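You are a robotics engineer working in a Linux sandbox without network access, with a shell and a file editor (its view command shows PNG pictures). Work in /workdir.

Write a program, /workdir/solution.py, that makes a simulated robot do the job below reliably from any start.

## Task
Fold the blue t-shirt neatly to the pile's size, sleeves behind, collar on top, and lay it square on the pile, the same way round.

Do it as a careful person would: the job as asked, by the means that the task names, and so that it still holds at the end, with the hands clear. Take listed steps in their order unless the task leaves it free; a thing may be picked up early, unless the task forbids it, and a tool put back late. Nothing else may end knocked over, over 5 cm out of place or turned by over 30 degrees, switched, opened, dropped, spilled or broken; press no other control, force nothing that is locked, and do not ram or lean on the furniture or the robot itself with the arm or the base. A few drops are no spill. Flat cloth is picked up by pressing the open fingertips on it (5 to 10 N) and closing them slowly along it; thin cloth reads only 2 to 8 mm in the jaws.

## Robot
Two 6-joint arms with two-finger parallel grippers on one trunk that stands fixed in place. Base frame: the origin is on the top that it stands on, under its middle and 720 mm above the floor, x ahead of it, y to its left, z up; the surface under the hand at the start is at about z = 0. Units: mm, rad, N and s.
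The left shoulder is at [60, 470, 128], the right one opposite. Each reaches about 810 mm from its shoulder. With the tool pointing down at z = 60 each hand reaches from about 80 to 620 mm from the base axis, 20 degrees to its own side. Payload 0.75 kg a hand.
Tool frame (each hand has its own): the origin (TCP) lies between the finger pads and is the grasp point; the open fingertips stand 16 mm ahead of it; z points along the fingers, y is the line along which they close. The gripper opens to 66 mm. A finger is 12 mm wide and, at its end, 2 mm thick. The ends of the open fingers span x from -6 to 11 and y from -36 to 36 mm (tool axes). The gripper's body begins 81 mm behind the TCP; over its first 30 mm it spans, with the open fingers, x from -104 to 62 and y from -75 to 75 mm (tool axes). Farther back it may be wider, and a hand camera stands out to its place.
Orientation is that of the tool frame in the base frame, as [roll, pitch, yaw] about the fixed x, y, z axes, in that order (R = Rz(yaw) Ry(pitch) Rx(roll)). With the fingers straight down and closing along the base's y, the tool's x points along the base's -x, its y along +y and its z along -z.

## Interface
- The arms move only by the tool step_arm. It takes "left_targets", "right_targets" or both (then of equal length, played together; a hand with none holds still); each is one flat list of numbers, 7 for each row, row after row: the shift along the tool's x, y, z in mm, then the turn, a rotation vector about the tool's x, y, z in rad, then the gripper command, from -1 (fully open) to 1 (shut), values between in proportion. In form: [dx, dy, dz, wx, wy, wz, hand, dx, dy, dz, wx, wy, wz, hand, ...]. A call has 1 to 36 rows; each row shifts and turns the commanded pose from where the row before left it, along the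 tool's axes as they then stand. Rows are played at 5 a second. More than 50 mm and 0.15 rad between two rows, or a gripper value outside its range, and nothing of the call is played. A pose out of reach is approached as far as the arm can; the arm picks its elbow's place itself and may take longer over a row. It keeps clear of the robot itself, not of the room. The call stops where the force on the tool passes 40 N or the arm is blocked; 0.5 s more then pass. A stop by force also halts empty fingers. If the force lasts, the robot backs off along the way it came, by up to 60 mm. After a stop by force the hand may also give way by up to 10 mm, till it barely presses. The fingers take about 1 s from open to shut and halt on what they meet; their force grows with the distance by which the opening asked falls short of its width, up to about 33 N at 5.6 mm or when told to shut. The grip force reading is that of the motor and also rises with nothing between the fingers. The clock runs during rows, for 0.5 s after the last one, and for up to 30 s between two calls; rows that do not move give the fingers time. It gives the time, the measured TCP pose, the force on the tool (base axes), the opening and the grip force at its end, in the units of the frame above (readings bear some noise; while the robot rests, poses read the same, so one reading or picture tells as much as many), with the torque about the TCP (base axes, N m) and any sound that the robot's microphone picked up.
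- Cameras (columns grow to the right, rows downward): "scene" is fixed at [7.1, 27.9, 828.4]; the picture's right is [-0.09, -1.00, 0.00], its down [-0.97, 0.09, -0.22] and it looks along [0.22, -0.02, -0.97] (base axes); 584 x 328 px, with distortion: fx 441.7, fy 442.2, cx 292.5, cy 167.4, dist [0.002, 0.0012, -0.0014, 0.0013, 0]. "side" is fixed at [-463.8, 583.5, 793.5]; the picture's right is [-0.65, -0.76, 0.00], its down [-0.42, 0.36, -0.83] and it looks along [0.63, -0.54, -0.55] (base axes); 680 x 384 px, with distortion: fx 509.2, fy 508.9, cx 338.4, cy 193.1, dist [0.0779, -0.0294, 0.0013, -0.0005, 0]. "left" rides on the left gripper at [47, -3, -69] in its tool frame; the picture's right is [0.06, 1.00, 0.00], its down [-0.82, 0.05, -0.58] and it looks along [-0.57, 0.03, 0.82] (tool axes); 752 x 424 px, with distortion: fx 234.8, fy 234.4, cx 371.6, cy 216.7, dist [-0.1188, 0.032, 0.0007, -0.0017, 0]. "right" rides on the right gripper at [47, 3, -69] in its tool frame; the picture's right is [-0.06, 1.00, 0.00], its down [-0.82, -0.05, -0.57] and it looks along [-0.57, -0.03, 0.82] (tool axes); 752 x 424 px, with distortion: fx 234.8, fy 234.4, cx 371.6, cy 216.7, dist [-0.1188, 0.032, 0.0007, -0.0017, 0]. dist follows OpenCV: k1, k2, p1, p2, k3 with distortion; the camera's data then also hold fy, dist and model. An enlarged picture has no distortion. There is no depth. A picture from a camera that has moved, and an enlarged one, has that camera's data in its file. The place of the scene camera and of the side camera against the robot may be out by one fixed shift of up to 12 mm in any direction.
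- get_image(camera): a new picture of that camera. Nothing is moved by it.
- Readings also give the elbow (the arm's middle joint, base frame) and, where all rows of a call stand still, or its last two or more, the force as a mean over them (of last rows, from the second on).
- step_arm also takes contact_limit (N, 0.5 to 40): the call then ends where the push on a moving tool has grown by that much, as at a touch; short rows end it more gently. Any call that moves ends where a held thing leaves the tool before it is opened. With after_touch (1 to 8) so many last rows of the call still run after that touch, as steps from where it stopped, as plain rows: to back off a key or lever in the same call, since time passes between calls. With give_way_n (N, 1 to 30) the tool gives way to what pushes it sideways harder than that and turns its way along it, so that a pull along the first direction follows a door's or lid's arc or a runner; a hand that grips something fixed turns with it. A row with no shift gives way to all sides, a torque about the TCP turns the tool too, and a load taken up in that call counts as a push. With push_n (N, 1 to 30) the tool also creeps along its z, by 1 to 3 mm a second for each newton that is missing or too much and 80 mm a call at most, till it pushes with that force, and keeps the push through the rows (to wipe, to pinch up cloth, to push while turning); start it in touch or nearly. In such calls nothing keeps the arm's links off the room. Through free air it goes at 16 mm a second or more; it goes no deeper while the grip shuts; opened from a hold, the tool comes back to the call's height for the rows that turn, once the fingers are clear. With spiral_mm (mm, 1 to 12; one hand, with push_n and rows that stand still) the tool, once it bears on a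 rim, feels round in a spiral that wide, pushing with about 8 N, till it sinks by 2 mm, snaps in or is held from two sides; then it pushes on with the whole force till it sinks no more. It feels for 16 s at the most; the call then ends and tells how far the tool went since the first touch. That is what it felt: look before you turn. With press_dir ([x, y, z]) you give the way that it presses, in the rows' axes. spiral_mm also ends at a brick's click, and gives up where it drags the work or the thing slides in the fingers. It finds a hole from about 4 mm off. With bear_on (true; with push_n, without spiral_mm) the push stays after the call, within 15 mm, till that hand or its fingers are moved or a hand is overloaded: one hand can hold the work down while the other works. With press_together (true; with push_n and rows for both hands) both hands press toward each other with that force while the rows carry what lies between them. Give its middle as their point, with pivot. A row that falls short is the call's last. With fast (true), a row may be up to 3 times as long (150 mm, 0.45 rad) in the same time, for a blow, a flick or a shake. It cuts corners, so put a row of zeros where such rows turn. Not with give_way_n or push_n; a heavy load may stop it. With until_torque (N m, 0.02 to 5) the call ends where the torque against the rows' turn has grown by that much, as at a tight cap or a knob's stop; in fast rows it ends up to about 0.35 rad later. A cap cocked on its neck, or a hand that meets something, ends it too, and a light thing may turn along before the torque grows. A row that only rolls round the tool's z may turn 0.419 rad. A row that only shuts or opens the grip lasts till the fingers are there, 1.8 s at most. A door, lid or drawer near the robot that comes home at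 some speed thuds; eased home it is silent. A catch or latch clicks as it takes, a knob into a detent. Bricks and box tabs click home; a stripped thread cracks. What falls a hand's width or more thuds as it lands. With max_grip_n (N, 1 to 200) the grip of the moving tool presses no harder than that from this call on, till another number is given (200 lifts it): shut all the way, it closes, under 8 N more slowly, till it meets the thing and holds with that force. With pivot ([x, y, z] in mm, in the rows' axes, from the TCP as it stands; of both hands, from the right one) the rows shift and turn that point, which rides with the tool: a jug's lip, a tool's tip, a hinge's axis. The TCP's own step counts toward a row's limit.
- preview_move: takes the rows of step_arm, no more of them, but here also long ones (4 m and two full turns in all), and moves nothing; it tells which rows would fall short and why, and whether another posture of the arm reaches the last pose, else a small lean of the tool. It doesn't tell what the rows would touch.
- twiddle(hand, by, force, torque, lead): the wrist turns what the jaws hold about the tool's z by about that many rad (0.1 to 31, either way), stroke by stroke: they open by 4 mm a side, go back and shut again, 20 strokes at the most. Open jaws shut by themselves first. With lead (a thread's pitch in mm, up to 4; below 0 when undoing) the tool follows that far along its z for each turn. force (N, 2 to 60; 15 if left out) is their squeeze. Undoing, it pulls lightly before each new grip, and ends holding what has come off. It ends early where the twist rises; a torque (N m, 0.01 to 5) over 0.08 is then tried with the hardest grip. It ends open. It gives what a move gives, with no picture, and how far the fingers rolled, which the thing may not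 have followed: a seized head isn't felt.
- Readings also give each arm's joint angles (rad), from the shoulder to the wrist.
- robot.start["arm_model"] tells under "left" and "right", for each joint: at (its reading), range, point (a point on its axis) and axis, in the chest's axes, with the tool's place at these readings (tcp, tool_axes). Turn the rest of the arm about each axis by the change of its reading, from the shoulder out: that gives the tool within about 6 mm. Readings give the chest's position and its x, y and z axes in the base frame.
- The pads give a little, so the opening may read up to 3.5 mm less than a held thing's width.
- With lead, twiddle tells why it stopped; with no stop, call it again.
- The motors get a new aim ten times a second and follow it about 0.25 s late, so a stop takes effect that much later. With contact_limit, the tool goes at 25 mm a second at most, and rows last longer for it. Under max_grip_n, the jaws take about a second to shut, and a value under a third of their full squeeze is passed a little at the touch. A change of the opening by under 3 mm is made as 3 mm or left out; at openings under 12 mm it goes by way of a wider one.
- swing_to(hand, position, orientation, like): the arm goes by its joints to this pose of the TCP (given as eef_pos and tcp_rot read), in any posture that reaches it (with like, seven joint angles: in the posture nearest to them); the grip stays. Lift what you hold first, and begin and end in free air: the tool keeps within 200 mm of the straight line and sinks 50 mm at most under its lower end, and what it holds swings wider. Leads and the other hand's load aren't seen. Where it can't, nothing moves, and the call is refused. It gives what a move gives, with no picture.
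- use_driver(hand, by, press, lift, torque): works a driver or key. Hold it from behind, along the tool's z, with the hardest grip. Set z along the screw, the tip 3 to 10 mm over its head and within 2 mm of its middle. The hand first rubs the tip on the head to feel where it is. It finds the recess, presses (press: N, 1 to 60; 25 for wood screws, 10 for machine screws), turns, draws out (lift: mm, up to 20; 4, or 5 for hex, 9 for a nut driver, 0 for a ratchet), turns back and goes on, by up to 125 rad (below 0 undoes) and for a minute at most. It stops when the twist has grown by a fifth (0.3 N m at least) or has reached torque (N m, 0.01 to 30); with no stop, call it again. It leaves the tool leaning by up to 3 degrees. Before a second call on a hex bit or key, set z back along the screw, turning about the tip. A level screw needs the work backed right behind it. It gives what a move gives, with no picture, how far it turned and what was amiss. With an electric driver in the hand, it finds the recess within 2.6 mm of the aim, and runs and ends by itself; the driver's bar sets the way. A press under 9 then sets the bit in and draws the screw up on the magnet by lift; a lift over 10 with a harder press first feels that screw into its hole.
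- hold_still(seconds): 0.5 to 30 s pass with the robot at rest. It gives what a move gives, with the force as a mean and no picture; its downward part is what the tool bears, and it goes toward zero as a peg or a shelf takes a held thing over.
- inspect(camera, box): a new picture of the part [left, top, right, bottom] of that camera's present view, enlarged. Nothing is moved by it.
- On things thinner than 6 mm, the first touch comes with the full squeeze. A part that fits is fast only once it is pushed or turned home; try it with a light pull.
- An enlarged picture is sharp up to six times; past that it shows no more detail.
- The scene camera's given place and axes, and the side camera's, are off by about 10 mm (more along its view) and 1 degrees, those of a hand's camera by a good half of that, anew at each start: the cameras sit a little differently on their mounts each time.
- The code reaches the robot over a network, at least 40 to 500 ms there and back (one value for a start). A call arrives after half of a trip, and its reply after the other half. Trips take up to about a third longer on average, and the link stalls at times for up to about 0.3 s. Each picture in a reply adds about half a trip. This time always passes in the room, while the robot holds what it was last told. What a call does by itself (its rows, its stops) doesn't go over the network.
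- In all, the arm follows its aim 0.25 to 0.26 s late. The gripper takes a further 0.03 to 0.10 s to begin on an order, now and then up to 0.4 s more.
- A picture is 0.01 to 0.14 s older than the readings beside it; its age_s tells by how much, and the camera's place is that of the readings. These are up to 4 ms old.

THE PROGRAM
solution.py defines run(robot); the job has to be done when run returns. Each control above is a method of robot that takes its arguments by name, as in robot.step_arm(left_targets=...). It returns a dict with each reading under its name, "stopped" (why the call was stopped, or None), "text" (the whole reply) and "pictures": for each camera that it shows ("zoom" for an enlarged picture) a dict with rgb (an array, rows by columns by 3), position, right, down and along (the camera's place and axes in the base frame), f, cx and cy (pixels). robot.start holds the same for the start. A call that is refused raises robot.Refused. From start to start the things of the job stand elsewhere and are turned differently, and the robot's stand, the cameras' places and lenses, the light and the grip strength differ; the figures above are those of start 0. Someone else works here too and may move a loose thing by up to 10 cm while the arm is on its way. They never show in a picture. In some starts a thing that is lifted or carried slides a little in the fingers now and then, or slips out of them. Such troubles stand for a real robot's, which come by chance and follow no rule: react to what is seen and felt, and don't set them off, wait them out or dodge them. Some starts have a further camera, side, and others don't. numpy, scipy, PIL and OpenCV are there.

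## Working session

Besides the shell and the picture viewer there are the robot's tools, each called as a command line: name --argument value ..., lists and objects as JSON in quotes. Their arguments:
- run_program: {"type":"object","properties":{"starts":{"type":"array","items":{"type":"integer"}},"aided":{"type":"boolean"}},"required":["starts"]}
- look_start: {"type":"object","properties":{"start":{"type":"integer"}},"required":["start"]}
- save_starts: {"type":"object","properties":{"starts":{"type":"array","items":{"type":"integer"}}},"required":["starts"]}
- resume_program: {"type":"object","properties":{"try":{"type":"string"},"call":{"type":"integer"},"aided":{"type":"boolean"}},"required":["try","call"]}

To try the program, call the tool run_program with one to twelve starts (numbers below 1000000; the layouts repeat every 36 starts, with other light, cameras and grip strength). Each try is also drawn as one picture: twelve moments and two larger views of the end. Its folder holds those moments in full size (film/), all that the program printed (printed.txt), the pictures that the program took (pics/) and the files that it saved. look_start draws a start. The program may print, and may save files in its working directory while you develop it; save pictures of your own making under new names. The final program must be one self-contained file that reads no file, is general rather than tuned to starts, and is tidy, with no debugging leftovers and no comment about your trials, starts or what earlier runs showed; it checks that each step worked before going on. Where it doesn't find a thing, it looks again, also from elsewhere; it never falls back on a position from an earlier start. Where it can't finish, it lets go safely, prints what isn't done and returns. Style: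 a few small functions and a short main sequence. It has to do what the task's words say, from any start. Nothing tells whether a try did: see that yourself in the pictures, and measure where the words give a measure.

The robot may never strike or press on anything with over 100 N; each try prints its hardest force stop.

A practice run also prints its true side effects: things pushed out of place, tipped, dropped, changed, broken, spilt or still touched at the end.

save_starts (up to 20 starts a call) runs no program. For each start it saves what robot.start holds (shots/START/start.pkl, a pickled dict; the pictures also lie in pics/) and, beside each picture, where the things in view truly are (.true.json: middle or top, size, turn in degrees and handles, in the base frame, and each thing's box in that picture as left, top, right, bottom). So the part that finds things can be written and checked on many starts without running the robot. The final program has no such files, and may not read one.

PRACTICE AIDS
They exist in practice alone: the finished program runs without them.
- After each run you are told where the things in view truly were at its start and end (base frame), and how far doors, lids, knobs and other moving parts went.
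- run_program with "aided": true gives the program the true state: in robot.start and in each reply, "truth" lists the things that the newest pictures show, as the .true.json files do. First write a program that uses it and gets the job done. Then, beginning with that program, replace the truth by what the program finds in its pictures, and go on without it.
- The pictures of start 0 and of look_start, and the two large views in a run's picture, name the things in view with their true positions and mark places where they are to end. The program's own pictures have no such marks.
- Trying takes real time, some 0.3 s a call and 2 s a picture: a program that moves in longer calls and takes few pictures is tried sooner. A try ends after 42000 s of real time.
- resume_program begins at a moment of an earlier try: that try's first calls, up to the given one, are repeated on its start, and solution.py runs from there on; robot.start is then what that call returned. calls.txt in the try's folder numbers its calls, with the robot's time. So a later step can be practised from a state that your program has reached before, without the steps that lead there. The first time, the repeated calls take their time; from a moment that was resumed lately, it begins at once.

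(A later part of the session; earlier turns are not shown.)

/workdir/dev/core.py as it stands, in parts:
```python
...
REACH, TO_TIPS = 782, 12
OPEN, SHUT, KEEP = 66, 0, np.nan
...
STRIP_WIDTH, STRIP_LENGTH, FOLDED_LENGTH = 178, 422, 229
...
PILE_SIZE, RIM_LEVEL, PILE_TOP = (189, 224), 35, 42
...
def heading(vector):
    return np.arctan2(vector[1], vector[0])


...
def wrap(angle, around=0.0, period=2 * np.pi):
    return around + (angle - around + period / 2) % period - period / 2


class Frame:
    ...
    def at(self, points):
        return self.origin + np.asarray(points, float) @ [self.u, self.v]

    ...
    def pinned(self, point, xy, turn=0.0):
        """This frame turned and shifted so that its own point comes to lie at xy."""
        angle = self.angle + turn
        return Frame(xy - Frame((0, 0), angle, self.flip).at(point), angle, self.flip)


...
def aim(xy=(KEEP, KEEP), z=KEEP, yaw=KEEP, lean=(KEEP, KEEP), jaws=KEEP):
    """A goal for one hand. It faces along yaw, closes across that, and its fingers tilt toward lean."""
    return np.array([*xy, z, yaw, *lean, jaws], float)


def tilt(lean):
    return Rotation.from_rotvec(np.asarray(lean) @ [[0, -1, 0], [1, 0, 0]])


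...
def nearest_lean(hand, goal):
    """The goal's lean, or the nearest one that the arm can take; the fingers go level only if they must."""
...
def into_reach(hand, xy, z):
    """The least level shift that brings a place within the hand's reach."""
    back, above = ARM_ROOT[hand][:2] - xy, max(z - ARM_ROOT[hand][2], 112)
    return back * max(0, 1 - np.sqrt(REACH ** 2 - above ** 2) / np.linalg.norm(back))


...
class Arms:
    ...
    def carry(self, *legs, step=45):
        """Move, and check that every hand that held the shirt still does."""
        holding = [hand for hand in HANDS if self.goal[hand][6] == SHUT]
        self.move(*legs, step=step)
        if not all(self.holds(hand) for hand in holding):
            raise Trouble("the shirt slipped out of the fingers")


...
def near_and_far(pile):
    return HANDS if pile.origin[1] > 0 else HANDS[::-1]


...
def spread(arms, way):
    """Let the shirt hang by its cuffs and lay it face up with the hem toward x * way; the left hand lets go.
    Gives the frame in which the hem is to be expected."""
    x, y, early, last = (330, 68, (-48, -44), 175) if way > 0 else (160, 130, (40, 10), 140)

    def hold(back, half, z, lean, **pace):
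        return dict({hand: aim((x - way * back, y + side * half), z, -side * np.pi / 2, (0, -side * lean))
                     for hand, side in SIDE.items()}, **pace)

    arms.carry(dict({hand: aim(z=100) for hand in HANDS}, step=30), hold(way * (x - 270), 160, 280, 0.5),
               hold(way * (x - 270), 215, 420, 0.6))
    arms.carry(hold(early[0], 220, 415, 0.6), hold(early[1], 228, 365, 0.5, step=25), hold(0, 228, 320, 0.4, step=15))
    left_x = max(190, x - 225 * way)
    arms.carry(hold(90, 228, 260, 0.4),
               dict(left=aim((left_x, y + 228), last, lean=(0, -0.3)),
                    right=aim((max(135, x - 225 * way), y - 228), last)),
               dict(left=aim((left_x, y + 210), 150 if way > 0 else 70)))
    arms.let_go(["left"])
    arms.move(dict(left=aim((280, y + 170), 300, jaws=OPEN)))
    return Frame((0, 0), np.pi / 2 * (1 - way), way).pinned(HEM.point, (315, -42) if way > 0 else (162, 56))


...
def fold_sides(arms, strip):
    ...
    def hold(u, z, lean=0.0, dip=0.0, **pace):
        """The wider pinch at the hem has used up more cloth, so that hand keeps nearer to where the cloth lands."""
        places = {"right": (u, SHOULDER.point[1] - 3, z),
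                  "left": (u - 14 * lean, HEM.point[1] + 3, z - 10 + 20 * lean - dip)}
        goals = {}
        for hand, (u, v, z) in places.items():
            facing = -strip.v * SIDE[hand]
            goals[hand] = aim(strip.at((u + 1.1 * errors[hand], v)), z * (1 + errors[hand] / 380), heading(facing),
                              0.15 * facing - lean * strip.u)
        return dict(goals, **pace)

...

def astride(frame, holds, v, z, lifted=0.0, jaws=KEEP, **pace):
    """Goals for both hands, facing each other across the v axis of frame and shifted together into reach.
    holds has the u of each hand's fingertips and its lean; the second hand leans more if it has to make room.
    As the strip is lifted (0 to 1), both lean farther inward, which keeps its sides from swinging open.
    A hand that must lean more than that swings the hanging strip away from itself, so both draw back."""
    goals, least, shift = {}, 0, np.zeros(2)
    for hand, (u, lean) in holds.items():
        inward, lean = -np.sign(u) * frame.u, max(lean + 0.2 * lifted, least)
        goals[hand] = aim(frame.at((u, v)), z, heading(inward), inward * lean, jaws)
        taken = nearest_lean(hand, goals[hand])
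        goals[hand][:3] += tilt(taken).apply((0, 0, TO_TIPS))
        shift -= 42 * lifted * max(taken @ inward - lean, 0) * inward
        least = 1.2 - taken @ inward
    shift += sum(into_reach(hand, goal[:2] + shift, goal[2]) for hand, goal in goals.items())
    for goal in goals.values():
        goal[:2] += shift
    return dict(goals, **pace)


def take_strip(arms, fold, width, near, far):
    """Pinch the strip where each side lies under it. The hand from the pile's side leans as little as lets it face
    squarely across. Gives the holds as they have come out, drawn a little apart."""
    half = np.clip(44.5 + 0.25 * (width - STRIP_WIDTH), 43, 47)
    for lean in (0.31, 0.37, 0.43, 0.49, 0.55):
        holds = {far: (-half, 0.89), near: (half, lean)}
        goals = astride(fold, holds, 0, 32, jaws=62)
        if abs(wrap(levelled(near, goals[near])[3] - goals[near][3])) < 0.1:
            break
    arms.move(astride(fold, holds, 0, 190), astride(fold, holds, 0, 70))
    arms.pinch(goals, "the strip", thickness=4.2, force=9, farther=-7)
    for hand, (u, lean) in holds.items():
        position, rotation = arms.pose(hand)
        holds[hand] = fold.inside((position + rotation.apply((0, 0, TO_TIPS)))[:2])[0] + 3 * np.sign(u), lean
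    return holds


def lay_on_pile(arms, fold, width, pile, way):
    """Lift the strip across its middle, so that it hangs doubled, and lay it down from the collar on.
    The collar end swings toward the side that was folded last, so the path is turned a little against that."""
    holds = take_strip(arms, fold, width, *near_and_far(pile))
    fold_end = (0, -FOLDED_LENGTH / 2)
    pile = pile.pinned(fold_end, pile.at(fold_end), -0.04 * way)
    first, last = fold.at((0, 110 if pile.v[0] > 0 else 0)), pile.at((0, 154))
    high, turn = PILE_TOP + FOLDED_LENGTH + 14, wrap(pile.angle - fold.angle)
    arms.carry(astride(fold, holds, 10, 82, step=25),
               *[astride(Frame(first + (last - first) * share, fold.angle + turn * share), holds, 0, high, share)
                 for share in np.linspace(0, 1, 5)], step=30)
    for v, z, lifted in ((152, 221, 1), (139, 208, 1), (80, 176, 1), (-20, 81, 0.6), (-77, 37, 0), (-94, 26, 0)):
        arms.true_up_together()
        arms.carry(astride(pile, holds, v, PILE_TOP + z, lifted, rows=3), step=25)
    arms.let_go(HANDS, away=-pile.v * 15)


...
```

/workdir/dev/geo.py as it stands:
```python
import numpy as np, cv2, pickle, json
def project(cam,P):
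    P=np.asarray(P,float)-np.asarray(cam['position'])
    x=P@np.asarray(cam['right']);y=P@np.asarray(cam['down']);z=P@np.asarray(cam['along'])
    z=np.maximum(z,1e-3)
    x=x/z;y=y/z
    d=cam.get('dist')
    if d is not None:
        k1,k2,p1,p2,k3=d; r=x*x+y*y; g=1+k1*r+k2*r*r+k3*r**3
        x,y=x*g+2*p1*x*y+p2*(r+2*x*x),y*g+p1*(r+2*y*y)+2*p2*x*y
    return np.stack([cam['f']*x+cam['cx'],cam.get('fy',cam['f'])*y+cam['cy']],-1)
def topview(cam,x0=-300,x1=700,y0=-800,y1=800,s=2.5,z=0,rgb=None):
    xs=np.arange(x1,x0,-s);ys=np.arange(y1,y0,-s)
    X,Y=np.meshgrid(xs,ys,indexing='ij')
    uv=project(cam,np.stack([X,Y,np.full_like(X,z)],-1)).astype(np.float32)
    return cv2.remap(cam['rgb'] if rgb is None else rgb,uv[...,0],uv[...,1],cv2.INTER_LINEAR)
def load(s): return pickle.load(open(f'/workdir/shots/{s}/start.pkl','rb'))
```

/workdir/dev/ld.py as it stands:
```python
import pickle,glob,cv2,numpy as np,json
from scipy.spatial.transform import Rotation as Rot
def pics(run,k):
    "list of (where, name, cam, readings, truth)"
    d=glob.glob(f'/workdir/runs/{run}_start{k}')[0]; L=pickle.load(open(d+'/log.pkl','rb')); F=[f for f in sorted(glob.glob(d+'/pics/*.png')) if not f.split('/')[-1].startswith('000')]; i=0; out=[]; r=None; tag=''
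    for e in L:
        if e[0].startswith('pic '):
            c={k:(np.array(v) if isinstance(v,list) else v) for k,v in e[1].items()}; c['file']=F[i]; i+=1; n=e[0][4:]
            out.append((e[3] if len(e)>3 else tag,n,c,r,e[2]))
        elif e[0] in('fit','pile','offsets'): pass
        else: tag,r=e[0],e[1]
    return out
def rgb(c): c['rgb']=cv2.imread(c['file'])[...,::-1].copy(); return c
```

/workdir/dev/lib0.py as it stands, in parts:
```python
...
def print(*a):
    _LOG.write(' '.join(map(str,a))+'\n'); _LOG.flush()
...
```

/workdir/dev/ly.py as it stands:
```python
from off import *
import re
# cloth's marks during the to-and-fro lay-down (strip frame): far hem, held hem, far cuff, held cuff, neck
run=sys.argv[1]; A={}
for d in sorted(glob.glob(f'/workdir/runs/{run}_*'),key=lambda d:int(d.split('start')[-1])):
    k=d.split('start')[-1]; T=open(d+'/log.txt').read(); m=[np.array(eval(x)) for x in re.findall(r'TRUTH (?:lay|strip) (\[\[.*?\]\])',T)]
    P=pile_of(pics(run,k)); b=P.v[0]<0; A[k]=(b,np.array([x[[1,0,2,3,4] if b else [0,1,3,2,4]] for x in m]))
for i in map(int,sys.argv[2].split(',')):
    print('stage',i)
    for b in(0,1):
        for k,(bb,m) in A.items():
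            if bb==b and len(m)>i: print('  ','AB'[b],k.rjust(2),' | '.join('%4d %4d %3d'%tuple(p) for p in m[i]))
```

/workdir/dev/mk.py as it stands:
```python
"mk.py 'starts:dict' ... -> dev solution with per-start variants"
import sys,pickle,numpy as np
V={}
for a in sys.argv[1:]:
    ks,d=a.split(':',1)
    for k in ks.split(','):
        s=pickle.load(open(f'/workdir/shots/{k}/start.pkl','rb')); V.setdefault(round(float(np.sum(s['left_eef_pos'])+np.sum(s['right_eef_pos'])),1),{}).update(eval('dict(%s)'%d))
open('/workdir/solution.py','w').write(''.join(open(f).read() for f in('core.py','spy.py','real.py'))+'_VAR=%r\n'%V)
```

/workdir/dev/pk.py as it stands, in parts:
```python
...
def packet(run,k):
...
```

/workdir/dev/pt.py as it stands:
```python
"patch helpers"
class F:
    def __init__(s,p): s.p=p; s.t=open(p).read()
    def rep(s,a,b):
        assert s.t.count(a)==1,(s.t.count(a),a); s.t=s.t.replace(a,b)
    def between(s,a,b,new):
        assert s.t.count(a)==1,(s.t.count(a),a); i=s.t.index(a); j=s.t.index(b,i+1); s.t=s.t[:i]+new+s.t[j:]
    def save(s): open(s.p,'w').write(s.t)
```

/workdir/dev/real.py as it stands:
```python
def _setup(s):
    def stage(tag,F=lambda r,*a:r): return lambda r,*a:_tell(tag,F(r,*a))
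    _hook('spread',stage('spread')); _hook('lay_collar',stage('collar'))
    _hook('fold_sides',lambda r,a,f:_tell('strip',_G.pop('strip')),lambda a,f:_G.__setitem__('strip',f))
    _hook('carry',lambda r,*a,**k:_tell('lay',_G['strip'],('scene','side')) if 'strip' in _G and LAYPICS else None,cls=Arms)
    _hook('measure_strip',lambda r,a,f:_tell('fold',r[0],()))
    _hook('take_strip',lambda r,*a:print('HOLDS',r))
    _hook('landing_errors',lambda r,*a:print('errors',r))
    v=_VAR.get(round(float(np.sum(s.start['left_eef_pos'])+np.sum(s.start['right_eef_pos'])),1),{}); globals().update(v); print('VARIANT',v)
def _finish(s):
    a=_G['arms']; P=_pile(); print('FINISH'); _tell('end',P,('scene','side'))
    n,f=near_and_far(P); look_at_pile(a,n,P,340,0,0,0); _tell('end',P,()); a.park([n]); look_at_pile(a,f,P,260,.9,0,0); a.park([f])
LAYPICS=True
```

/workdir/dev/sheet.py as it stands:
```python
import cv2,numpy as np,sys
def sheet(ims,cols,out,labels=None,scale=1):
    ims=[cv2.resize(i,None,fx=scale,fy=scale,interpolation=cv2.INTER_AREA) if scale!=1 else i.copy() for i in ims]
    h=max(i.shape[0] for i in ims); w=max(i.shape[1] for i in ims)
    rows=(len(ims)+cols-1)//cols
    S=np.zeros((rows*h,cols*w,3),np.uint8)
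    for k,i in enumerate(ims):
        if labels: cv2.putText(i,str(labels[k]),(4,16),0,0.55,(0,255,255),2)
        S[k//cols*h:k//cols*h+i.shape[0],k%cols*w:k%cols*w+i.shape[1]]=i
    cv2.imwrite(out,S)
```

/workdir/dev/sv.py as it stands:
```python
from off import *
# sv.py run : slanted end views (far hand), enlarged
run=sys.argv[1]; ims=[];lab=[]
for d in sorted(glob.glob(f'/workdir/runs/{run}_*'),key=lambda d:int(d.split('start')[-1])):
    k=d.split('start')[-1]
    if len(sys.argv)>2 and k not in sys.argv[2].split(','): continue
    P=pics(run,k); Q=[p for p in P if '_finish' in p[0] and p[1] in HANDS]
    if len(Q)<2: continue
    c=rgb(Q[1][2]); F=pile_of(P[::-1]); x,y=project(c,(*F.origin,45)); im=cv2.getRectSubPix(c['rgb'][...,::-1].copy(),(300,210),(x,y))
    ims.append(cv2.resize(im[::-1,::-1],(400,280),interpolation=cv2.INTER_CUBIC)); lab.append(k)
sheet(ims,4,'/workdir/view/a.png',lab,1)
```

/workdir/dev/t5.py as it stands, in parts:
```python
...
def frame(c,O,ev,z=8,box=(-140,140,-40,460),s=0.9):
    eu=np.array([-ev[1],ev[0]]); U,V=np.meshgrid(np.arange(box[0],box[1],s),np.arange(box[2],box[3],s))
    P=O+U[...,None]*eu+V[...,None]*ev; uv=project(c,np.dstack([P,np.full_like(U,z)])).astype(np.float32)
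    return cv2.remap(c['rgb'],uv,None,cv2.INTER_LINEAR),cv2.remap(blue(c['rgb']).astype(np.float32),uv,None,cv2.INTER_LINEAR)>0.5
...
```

View /workdir/view/a.png

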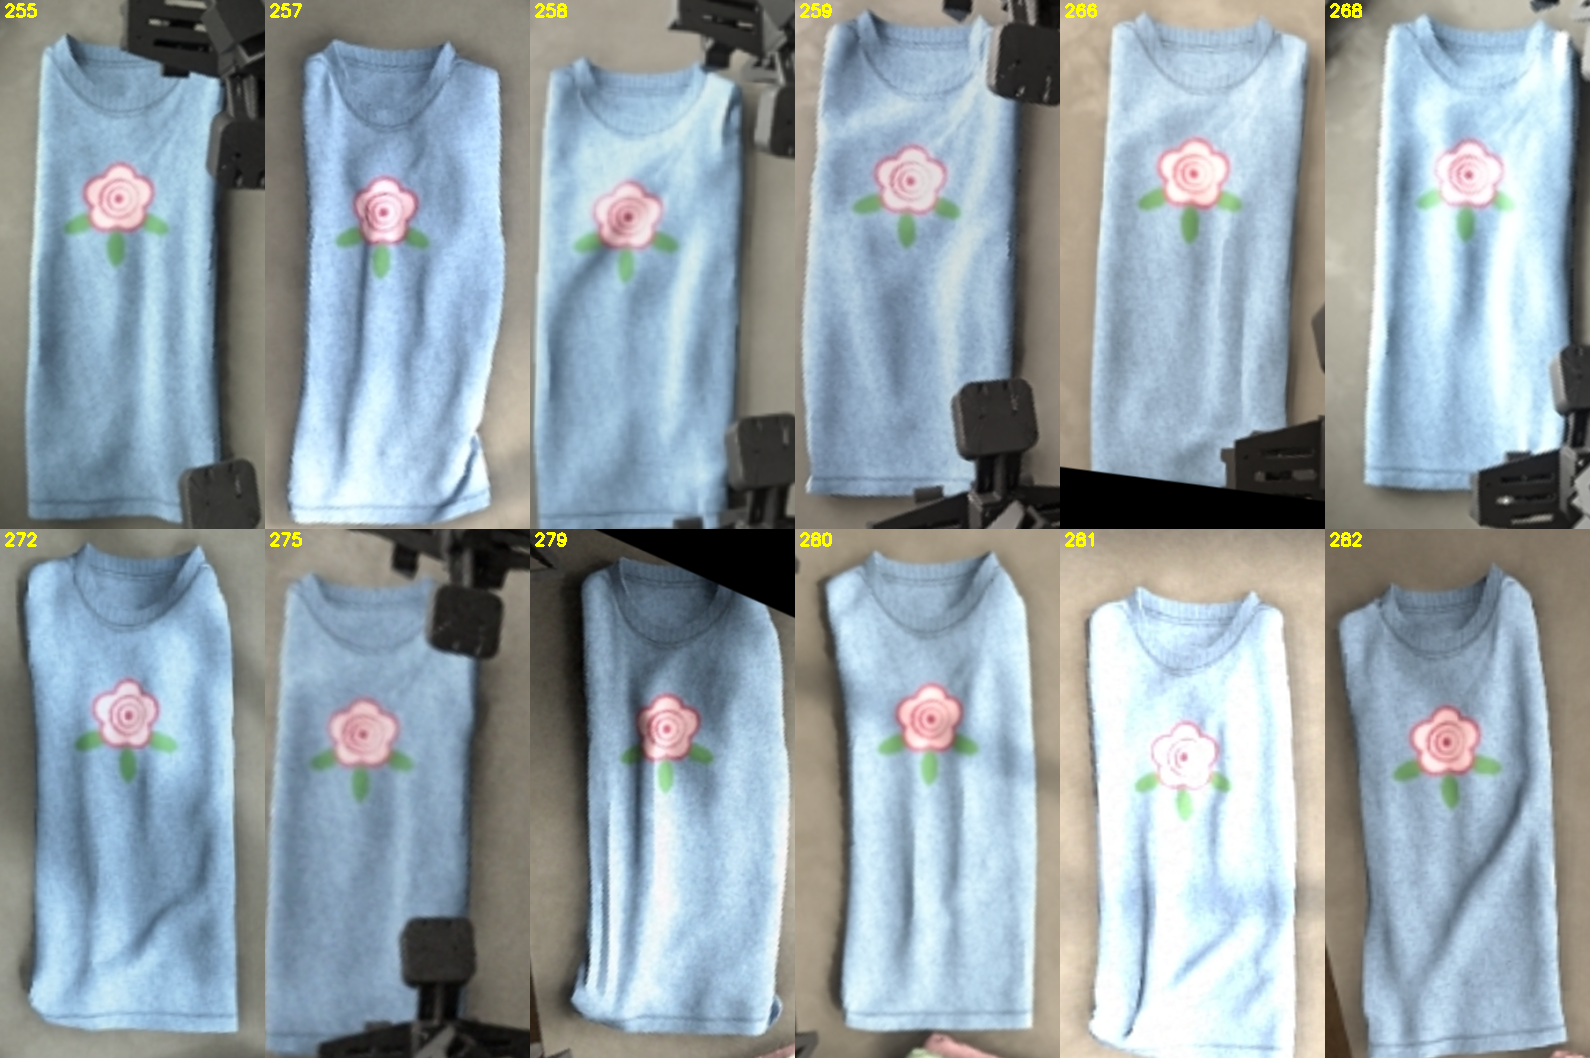

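```bash
cd /workdir/dev; python3 sv.py 039
```

```text
(no output)
```

View /workdir/view/a.png

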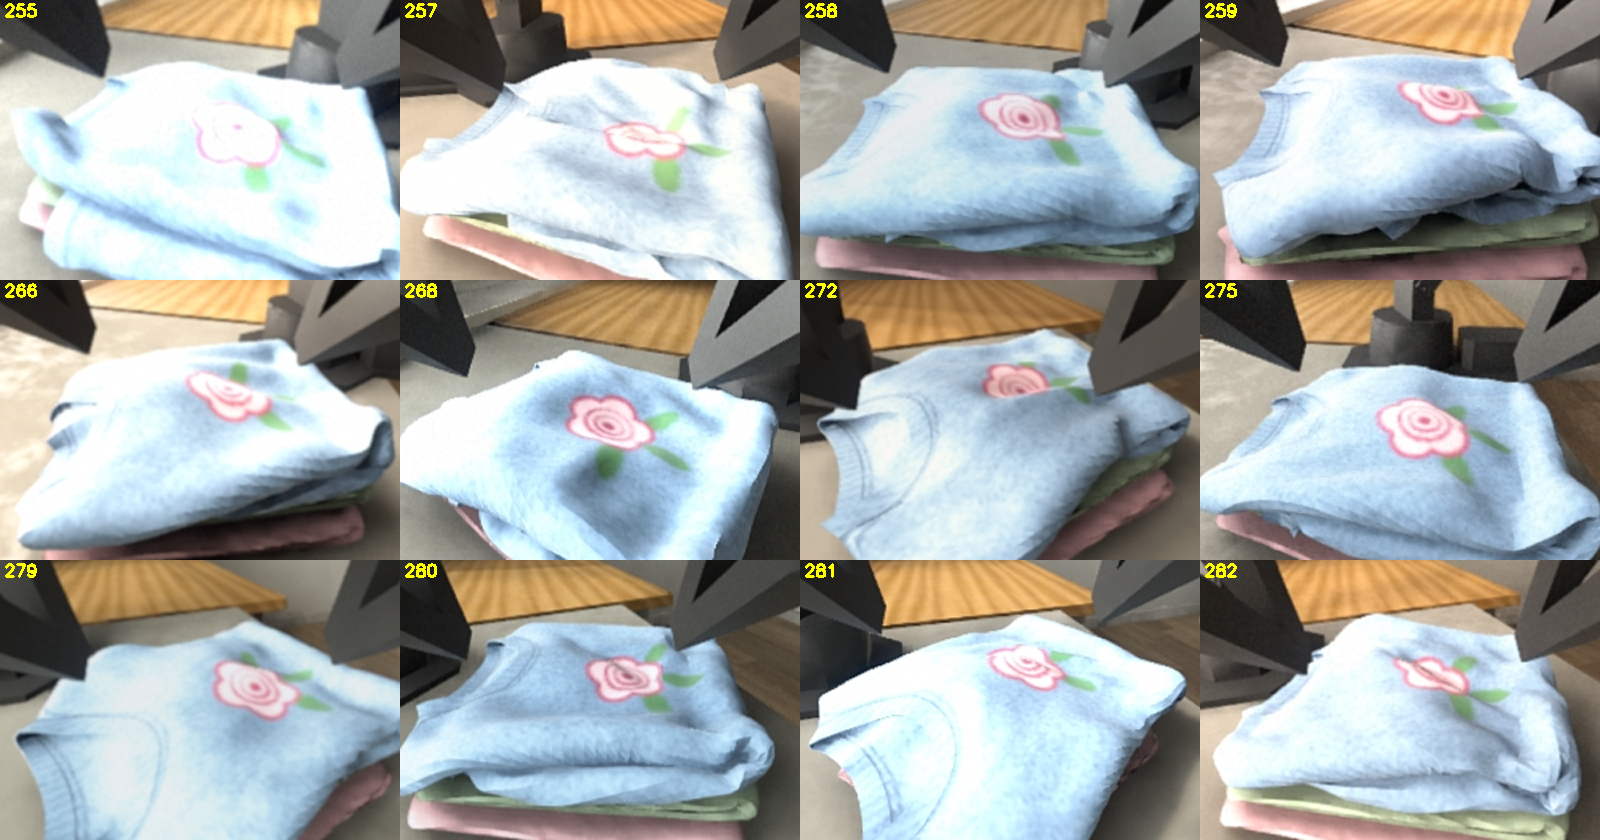

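```bash
cd /workdir/dev; cat > rg2.py <<'EOF'
from off import *
from pk import packet
R=pickle.load(open('/tmp/rg.pkl','rb'))
for r in R:
    E,ends,_=packet(r['run'],r['k']); r['oc']=(E[3:5,1].mean()-E[3:5,0].mean())/2 if E[3].min()>30 else np.nan; r['ext']=E.max(0)
pickle.dump(R,open('/tmp/rg2.pkl','wb'))
EOF
python3 rg2.py; cat > rg3.py <<'EOF'
import pickle,numpy as np
np.set_printoptions(suppress=True,precision=2,linewidth=200)
R=[r for r in pickle.load(open('/tmp/rg2.pkl','rb')) if not np.isnan(r['oc'])]
g=lambda k:np.array([float(r[k]) for r in R]); rad=np.radians
F=dict(one=g('A')*0+1,way=1-2*g('A'),exF=rad(np.maximum(g('leanF')-62,0)),side=rad(np.abs(g('sideF'))),near=rad(g('leanN')-30),dz=g('dz'),neck=g('neck'),mid=(g('uF')+g('uN'))/2,line=g('line'),span=g('span')-85,stretch=g('stretch')-6)
F['vec']=np.hypot(rad(g('leanF')-62),rad(g('sideF'))*.5)
for name,y in (('neck swing',g('swing')),('neck end',g('dneck')+g('neck')-g('uc')),('outline',g('oc')-g('uc')),('ws',g('ws'))):
    print(name,'sd %.1f'%y.std())
    for ks in (['one','way','exF'],['one','way','exF','near'],['one','way','exF','side','near'],['one','way','vec','near'],['one','way','exF','side','near','dz','neck','mid','line','span','stretch']):
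        X=np.transpose([F[k] for k in ks]); c=np.linalg.lstsq(X,y,rcond=None)[0]; e=y-X@c; s=np.sqrt(e@e/(len(y)-len(ks))); se=s*np.sqrt(np.diag(np.linalg.inv(X.T@X)))
        print('   ',' '.join('%s %.1f(%.1f)'%x for x in zip(ks,c,se)),'| sd %.1f'%s)
EOF
python3 rg3.py
```

```text
neck swing sd 13.4
    one -1.1(1.9) way -0.7(1.7) exF 78.6(17.2) | sd 11.1
    one -3.4(2.0) way -0.5(1.6) exF 87.4(16.5) near 67.0(25.2) | sd 10.4
    one -5.4(2.0) way -1.4(1.6) exF 62.6(18.8) side 15.7(6.6) near 73.4(24.1) | sd 9.9
    one -5.8(2.1) way -3.0(1.5) vec 54.8(9.5) near 73.1(24.6) | sd 10.0
    one -4.1(2.9) way -1.2(1.7) exF 64.9(23.5) side 11.4(9.5) near 69.5(34.6) dz -0.3(0.3) neck -0.1(0.2) mid 1.4(1.8) line 0.1(0.7) span 0.1(0.2) stretch -0.6(0.8) | sd 10.3
neck end sd 14.3
    one -3.0(2.0) way -2.0(1.8) exF 82.2(18.0) | sd 11.6
    one -4.1(2.2) way -1.9(1.8) exF 86.4(18.3) near 31.9(28.0) | sd 11.5
    one -3.8(2.4) way -1.8(1.9) exF 90.2(22.2) side -2.4(7.8) near 30.9(28.5) | sd 11.6
    one -4.0(2.7) way -4.4(1.9) vec 37.1(12.2) near 27.6(31.6) | sd 12.9
    one -4.1(2.9) way -1.2(1.7) exF 64.9(23.5) side 11.4(9.5) near 69.5(34.6) dz -0.3(0.3) neck 0.9(0.2) mid 0.4(1.8) line 0.1(0.7) span 0.1(0.2) stretch -0.6(0.8) | sd 10.3
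outline sd 10.8
    one 0.4(1.2) way -6.5(1.0) exF 38.8(10.6) | sd 6.8
    one -0.2(1.3) way -6.5(1.0) exF 41.0(10.8) near 16.5(16.5) | sd 6.8
    one 0.4(1.4) way -6.2(1.1) exF 48.9(12.9) side -5.0(4.5) near 14.5(16.6) | sd 6.8
    one 0.4(1.6) way -7.7(1.1) vec 14.3(7.1) near 12.5(18.4) | sd 7.5
    one -2.2(1.9) way -6.4(1.1) exF 46.3(15.3) side 0.8(6.2) near 40.5(22.5) dz -0.1(0.2) neck 0.0(0.2) mid 0.2(1.2) line 0.7(0.4) span 0.2(0.2) stretch 1.0(0.5) | sd 6.7
ws sd 10.7
    one 198.0(1.7) way 4.1(1.6) exF 26.2(15.9) | sd 10.2
    one 198.1(2.0) way 4.1(1.6) exF 26.2(16.4) near -0.3(25.1) | sd 10.3
    one 197.8(2.2) way 4.0(1.7) exF 23.1(19.9) side 2.0(7.0) near 0.5(25.5) | sd 10.4
    one 197.7(2.2) way 3.4(1.5) vec 14.2(9.8) near 0.2(25.4) | sd 10.4
    one 197.0(2.4) way 2.8(1.5) exF 1.0(19.7) side 6.4(8.0) near 19.1(28.9) dz -0.3(0.3) neck -0.3(0.2) mid 0.4(1.5) line 0.3(0.6) span 0.9(0.2) stretch 0.5(0.7) | sd 8.6
```

```bash
cd /workdir/dev; cat sh.py; python3 sh.py 039; python3 ly.py 039 0,1 | cut -c1-110; python3 hp.py 039
```

```text
from off import *
import re
# where the shoulder was really pinched (distance to the neck mark) vs. the neck's place in the strip
R=[]
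for run in sys.argv[1:]:
  for d in sorted(glob.glob(f'/workdir/runs/{run}_*'),key=lambda d:int(d.split('start')[-1])):
    k=d.split('start')[-1]; L=pickle.load(open(d+'/log.pkl','rb')); T=open(d+'/log.txt').read()
    def tr(tag):
        m=re.findall(r'TRUTH %s (\[\[.*?\]\]) top ([\d.]+) corners (.*)'%tag,T); return (np.array(eval(m[0][0])),np.array(eval(m[0][2]))) if m else None
    if not tr('fold'): continue
    O=[e[1] for e in L if e[0]=='offsets'][0]
    iF=[i for i,e in enumerate(L) if e[0].startswith('fold_sides')][0]
    ip=[i for i,e in enumerate(L[:iF]) if e[0].endswith('press_and_shut')][-1]
    fit_=[e for e in L[:ip] if e[0]=='fit'][-1]; F=Frame(*fit_[1:4])
    t=[x for e in L[:ip] if e[0].startswith('pic') and e[2] for x in e[2] if 'blue' in x['name']][-1]
    r=L[ip][1]; p,Rr=displaced('right',(np.array(r['right_eef_pos']),Rotation.from_euler('xyz',r['right_tcp_rot'])),O['right']); tip=p+Rr.apply((0,0,14))
    w=[int(float(x)) for x in re.findall(r'WIDTH ([\d.]+)',T)]; er=re.findall(r"errors \{'right': (?:np.float64\()?([-\d.]+)\)?, 'left': (?:np.float64\()?([-\d.]+)",T)
    A=F.flip>0; s=tr('strip'); lays=[np.array(eval(x)) for x in re.findall(r'TRUTH lay (\[\[.*?\]\])',T)]
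    row=(A,*F.inside(t['neck'][:2]),*F.inside(tip[:2]),np.linalg.norm(tip[:2]-t['neck'][:2]),fit_[4]*100,r['right_gripper_width']*10,float(er[0][0]),w[1],s[0][4,0],tr('fold')[0][4,0],*F.origin,np.degrees(F.angle))
    R.append(row); print(run,k.rjust(3),'L%2d'%(int(k)%36),'BA'[int(A)],'neck in fit %3d %3d tip %3d %3d dist %3d score %d w %d | err %3d width %3d neck in plan %3d in strip %3d | at %d %d %d'%row[1:])
R=np.array(R,float)
for A in(0,1): print('BA'[A],R[R[:,0]==A].mean(0),'\n sd',R[R[:,0]==A].std(0))
039 255 L 3 B neck in fit  -4   4 tip  89  42 dist 101 score 93 w 33 | err  -5 width 168 neck in plan   0 in strip -10 | at 294 5 78
039 257 L 5 A neck in fit  13   1 tip  94  43 dist  92 score 91 w 36 | err -20 width 183 neck in plan  -1 in strip -19 | at 251 -179 101
039 258 L 6 B neck in fit   8   6 tip  90  40 dist  89 score 91 w 42 | err  10 width 183 neck in plan  19 in strip   5 | at 296 2 81
039 259 L 7 B neck in fit   4  12 tip  95  42 dist  95 score 93 w 34 | err   4 width 181 neck in plan  17 in strip   6 | at 297 9 75
039 266 L14 B neck in fit   1   8 tip  89  42 dist  94 score 94 w 31 | err   9 width 177 neck in plan  15 in strip   0 | at 294 0 78
039 268 L16 B neck in fit  -4  10 tip  93  40 dist 102 score 94 w 32 | err  -7 width 186 neck in plan   1 in strip  -3 | at 283 4 75
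039 272 L20 A neck in fit  -7   3 tip  98  40 dist 112 score 72 w 33 | err  -5 width 161 neck in plan  -7 in strip  13 | at 271 -182 110
039 275 L23 B neck in fit   0   5 tip  89  43 dist  96 score 94 w 37 | err   8 width 177 neck in plan   8 in strip  -8 | at 290 3 81
039 279 L27 A neck in fit   7  -1 tip  95  42 dist  98 score 74 w 34 | err -20 width 171 neck in plan -11 in strip  -9 | at 261 -171 104
039 280 L28 A neck in fit  -4   5 tip  95  41 dist 106 score 89 w 36 | err   3 width 184 neck in plan   7 in strip   2 | at 276 -190 107
039 281 L29 A neck in fit   0   3 tip  95  42 dist 102 score 93 w 36 | err   1 width 183 neck in plan   7 in strip   5 | at 257 -171 101
039 282 L30 A neck in fit   2   0 tip  95  42 dist 102 score 83 w 31 | err  -5 width 171 neck in plan  -7 in strip  10 | at 271 -194 107
B [  0.    0.9   7.9  91.3  42.   96.7  93.7  34.8   3.2 178.7  10.   -1.7 292.6   4.4  78.5] 
 sd [0.  4.6 2.9 2.2 0.9 4.3 1.2 3.7 6.8 5.7 7.5 6.  4.6 3.1 2.3]
A [   1.     2.2    1.9   96.1   42.1  102.3   84.2   34.3   -7.7  175.5   -2.     0.3  265.2 -181.8  105.3] 
 sd [ 0.   6.9  2.3  1.1  1.1  6.2  8.   1.9  9.2  8.5  7.  11.1  8.8  8.7  3.2]
stage 0
   A 255  125  429 111 |  147  436 314 |  129  110  21 |  147   99 209 |  127    5 260
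   A 258  157  435 116 |  150  428 323 |  130  111  22 |  164   89 212 |  135   12 264
   A 259  110  420 107 |  135  421 316 |  111   99  28 |  136   99 216 |  120    8 273
   A 266  121  433 113 |  142  438 315 |  118  112  24 |  144   98 208 |  129    9 263
   A 268  149  426 105 |  142  429 313 |   96  100  27 |  151   87 219 |  123    8 266
   A 275  127  440 114 |  142  433 304 |  116  124  23 |  158   89 215 |  133   13 252
   B 257  148  419 122 |  162  416 301 |  121  104  38 |  174   96 222 |  117    7 285
   B 272  105  432 124 |  138  416 298 |   78  115  31 |  146   88 237 |  120    7 266
   B 279  150  424 131 |  154  421 330 |  122  114  38 |  163   95 222 |  117    7 278
   B 280  123  428 124 |  160  417 307 |  114  110  26 |  164   73 218 |  130    6 268
   B 281  137  434 126 |  142  419 297 |  128  111  29 |  140   90 224 |  125    7 270
   B 282   98  405 115 |  157  404 304 |   48   94  34 |  158   66 223 |  117   -2 267
stage 1
   A 255   37  424  46 |   42  435 248 |   84  109   1 |   37   95 150 |   19    3 204
   A 258   20  431  47 |   47  431 256 |   81  109   4 |   58   88 155 |   28   12 209
   A 259   30  421  40 |   29  420 250 |   69  106   1 |   31   97 154 |   10   11 216
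   A 266   18  431  48 |   40  436 249 |   76  110   1 |   59   96 148 |   21   10 201
   A 268   36  424  43 |   39  429 251 |   65  108   1 |   46   87 158 |    5   10 209
   A 275   16  435  44 |   39  434 235 |   74  119   6 |   53   87 157 |   26   12 196
   B 257   42  418  59 |   45  423 219 |   41  105   1 |   67   96 163 |   11    8 228
   B 272   21  423  48 |   26  416 215 |   63  102   2 |   41   80 174 |   17    2 205
   B 279   19  420  62 |   35  427 242 |   32  107   1 |   53   90 161 |   11    5 220
   B 280   13  422  48 |   43  422 218 |   71  103   2 |   62   67 154 |   25    5 206
   B 281   20  428  57 |   28  420 215 |   58  105   1 |   40   85 165 |   15    5 212
   B 282   30  401  32 |   49  412 221 |   64   84   1 |   65   63 161 |   23   -3 202
  k   | corner | other | tips u v z | yaw cross tilt reach w | zfar zheld Ueff vheld land
A 275   157   431  -143   411    98   396     6     0     0    14   444    41    44   235    95   434   -35
A 266   139   426  -147   400    97   396     6     0     0    14   449    40    48   249   100   436   -45
A 255   142   415  -137   392    99   395     9     0     0    15   442    45    46   248   101   435   -28
A 268   143   412  -144   431    99   395     9     0     0    15   446    46    43   251   104   429   -26
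A 258   161   424  -144   415    96   395     5     0     0    14   433    42    47   256   104   431   -29
A 259   135   400  -139   376    99   395     7     0     1    14   437    37    40   250   105   420   -31
B 281   137   416  -152   402   101   398    10    44     0    16   609    34    57   215    79   420   -72
B 257   141   427  -152   414   101   399     5    30     1    14   592    36    59   219    80   423   -49
B 272   143   406  -145   393   100   397     4    34     0    15   600    30    48   215    83   416   -59
B 280   146   416  -104   414    99   397     4    25     0    14   594    36    48   218    85   422   -41
B 279   143   425  -104   432   102   396     7    47     0    17   616    31    62   242    90   427   -57
B 282   148   423  -138   421    99   397    13    12     1    13   571    34    32   221    94   412   -13
```

```bash
cd /workdir/dev; cat > p14.py <<'EOF'
from pt import F
f=F('core.py')
f.between("def astride(","def take_strip(",'''def astride(frame, holds, v, z, lifted=0.0, jaws=KEEP, **pace):
    """Goals for both hands, facing each other across the v axis of frame and shifted together into reach.
    holds has the u of each hand's fingertips and its lean; the second hand leans more if it has to make room.
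    As the strip is lifted (0 to 1), both lean farther inward, which keeps its sides from swinging open."""
    goals, least = {}, 0
    for hand, (u, lean) in holds.items():
        inward = -np.sign(u) * frame.u
        goals[hand] = aim(frame.at((u, v)), z, heading(inward), inward * max(lean + 0.2 * lifted, least), jaws)
        taken = nearest_lean(hand, goals[hand])
        goals[hand][:3] += tilt(taken).apply((0, 0, TO_TIPS))
        least = 1.2 - taken @ inward
    shift = sum(into_reach(hand, goal[:2], goal[2]) for hand, goal in goals.items())
    for goal in goals.values():
        goal[:2] += shift
    return dict(goals, **pace)


''')
f.between("def lay_on_pile(","    arms.carry(astride(fold, holds, 10",'''def against_swing(pile, holds, high, way):
    """The pile's frame, turned about its folded end against the swing of the hanging collar end. That goes toward
    the side that was folded last, or away from the far hand if that has to lean more for the sake of its reach."""
    far, folded_end = near_and_far(pile)[1], (0, -FOLDED_LENGTH / 2)
    goal = astride(pile, holds, 154, high, 1)[far]
    more_lean = (nearest_lean(far, goal) - goal[4:6]) @ pile.u
    return pile.pinned(folded_end, pile.at(folded_end), np.interp(more_lean, (0, 0.25), (-0.03 * way, 0.045)))


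def lay_on_pile(arms, fold, width, pile, way):
    """Lift the strip across its middle, so that it hangs doubled, and lay it down from the collar on."""
    holds, high = take_strip(arms, fold, width, *near_and_far(pile)), PILE_TOP + FOLDED_LENGTH + 14
    pile = against_swing(pile, holds, high, way)
    first, last, turn = fold.at((0, 110 if pile.v[0] > 0 else 0)), pile.at((0, 154)), wrap(pile.angle - fold.angle)
''')
f.rep("half = np.clip(44.5 + 0.25 * (width - STRIP_WIDTH), 43, 47)","half = np.clip(43.5 + 0.25 * (width - STRIP_WIDTH), 42.5, 46)")
f.rep("(330, 68, (-48, -44), 175)","(330, 95, (-48, -44), 175)")
f.rep("(315, -42) if way > 0","(315, -15) if way > 0")
f.rep('''HEM.point[1] + 3, z - 10''','''HEM.point[1] + 6 + 3 * strip.flip, z - 10''')
f.save()
EOF
PYTHONPATH=. python3 p14.py; sed -i 's/^def against_swing(pile, holds, high, way):/&/' core.py; awk 'length>120' core.py; cat > t4.py <<'EOF'
import sys; sys.argv=['x','core.py','0']
exec(open('kc.py').read())
for k in range(36):
    P=pile(k); way=-np.sign(P.v[0]); n,f=near_and_far(P); print(k,'AB'[int(way>0)],'%.3f'%(against_swing(P,{f:(-47,.89),n:(47,.31)},285,way).angle-P.angle),end=' | ')
EOF
python3 t4.py; python3 kc.py core.py 3,12,16,19,21,28,30,33,5
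```

```text
 0 A n 86 | pitch 0.92 roll -0.23  0.52 d 0.07 yaw d 0.17 r 183 far 596 lean 0.47 0.52 | pitch 0.24 roll -1.04  0.24 d 0.21 yaw d 0.04 r 195 far 596 lean 1.04 1.12 | miss 0
0 A 0.031 | 1 A 0.030 | 2 A 0.032 | 3 A 0.041 | 4 B -0.030 | 5 B -0.030 | 6 A 0.030 | 7 A 0.032 | 8 A 0.030 | 9 B -0.030 | 10 B -0.030 | 11 B -0.030 | 12 A 0.039 | 13 A 0.030 | 14 A 0.030 | 15 A 0.039 | 16 A 0.030 | 17 A 0.030 | 18 B -0.030 | 19 A 0.030 | 20 B -0.030 | 21 A 0.030 | 22 A 0.030 | 23 A 0.032 | 24 A 0.030 | 25 A 0.030 | 26 B -0.030 | 27 B -0.030 | 28 B 0.025 | 29 B -0.030 | 30 B 0.023 | 31 B -0.030 | 32 B -0.030 | 33 B -0.030 | 34 A 0.030 | 35 A 0.030 |  3 A n 83 | pitch 0.92 roll -0.26  0.50 d 0.09 yaw d 0.20 r 103 far 575 lean 0.48 0.52 | pitch 0.32 roll -1.06 -0.26 d 0.19 yaw d 0.06 r 198 far 596 lean 1.08 1.38 | miss 2
12 A n 80 | pitch 0.71 roll -0.35  0.39 d 0.08 yaw d 0.17 r 135 far 596 lean 0.46 0.52 | pitch 0.46 roll -1.13 -0.26 d 0.06 yaw d 0.05 r 198 far 596 lean 1.07 1.28 | miss 0
16 A n 83 | pitch 0.75 roll -0.24  0.46 d 0.08 yaw d 0.18 r 154 far 596 lean 0.48 0.52 | pitch 0.29 roll -1.13 -0.25 d 0.26 yaw d 0.06 r 198 far 596 lean 1.06 1.38 | miss 4
19 A n 86 | pitch 0.77 roll -0.25  0.43 d 0.07 yaw d 0.17 r 129 far 589 lean 0.48 0.52 | pitch 0.18 roll -1.14 -0.00 d 0.31 yaw d 0.06 r 198 far 596 lean 1.06 1.42 | miss 16
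21 A n 85 | pitch 0.75 roll -0.25  0.44 d 0.08 yaw d 0.17 r 158 far 596 lean 0.48 0.52 | pitch 0.16 roll -1.15  0.05 d 0.38 yaw d 0.06 r 198 far 596 lean 1.04 1.40 | miss 39
28 B n 98 | pitch 1.09 roll -0.54  0.45 d 0.07 yaw d 0.16 r 126 far 596 lean 0.47 0.52 | pitch 0.28 roll -0.72  1.00 d 0.20 yaw d 0.06 r 196 far 595 lean 1.06 1.31 | miss 0
30 B n 95 | pitch 1.04 roll -0.56  0.45 d 0.07 yaw d 0.19 r  84 far 596 lean 0.46 0.52 | pitch 0.32 roll -0.86  0.99 d 0.23 yaw d 0.06 r 195 far 595 lean 1.03 1.29 | miss 0
33 B n 97 | pitch 0.90 roll -0.46  0.48 d 0.17 yaw d 0.34 r  53 far 596 lean 0.47 0.52 | pitch 0.48 roll -0.99  0.97 d 0.25 yaw d 0.08 r 196 far 596 lean 0.76 1.06 | miss 0
 5 B n 98 | pitch 1.00 roll -0.82  0.60 d 0.21 yaw d 0.34 r  41 far 596 lean 0.70 0.76 | pitch 0.41 roll -1.09  0.94 d 0.25 yaw d 0.08 r 194 far 596 lean 0.95 1.10 | miss 0
```

```bash
cd /workdir/dev; cp core.py core_v14.py; python3 mk.py && for k in 28 5; do python3 fake.py $k >/dev/null 2>&1; grep "Not done\|CRASH\|WARN\|Error" /tmp/log.txt; done
```

```text
Not done: the shirt does not lie within 25 mm of the pile's size and edges
WARN lay_collar/baser:-11 lay_on_pile/basel:-20
Not done: the shirt does not lie within 25 mm of the pile's size and edges
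WARN take.home_in/polel:-37 take.pinch/polel:-42 take.pinch.press_and_shut/polel:-42 spread/polel:-36 lay_collar/baser:-11 lay_on_pile/basel:-64 lay_on_pile/poler:-14
```

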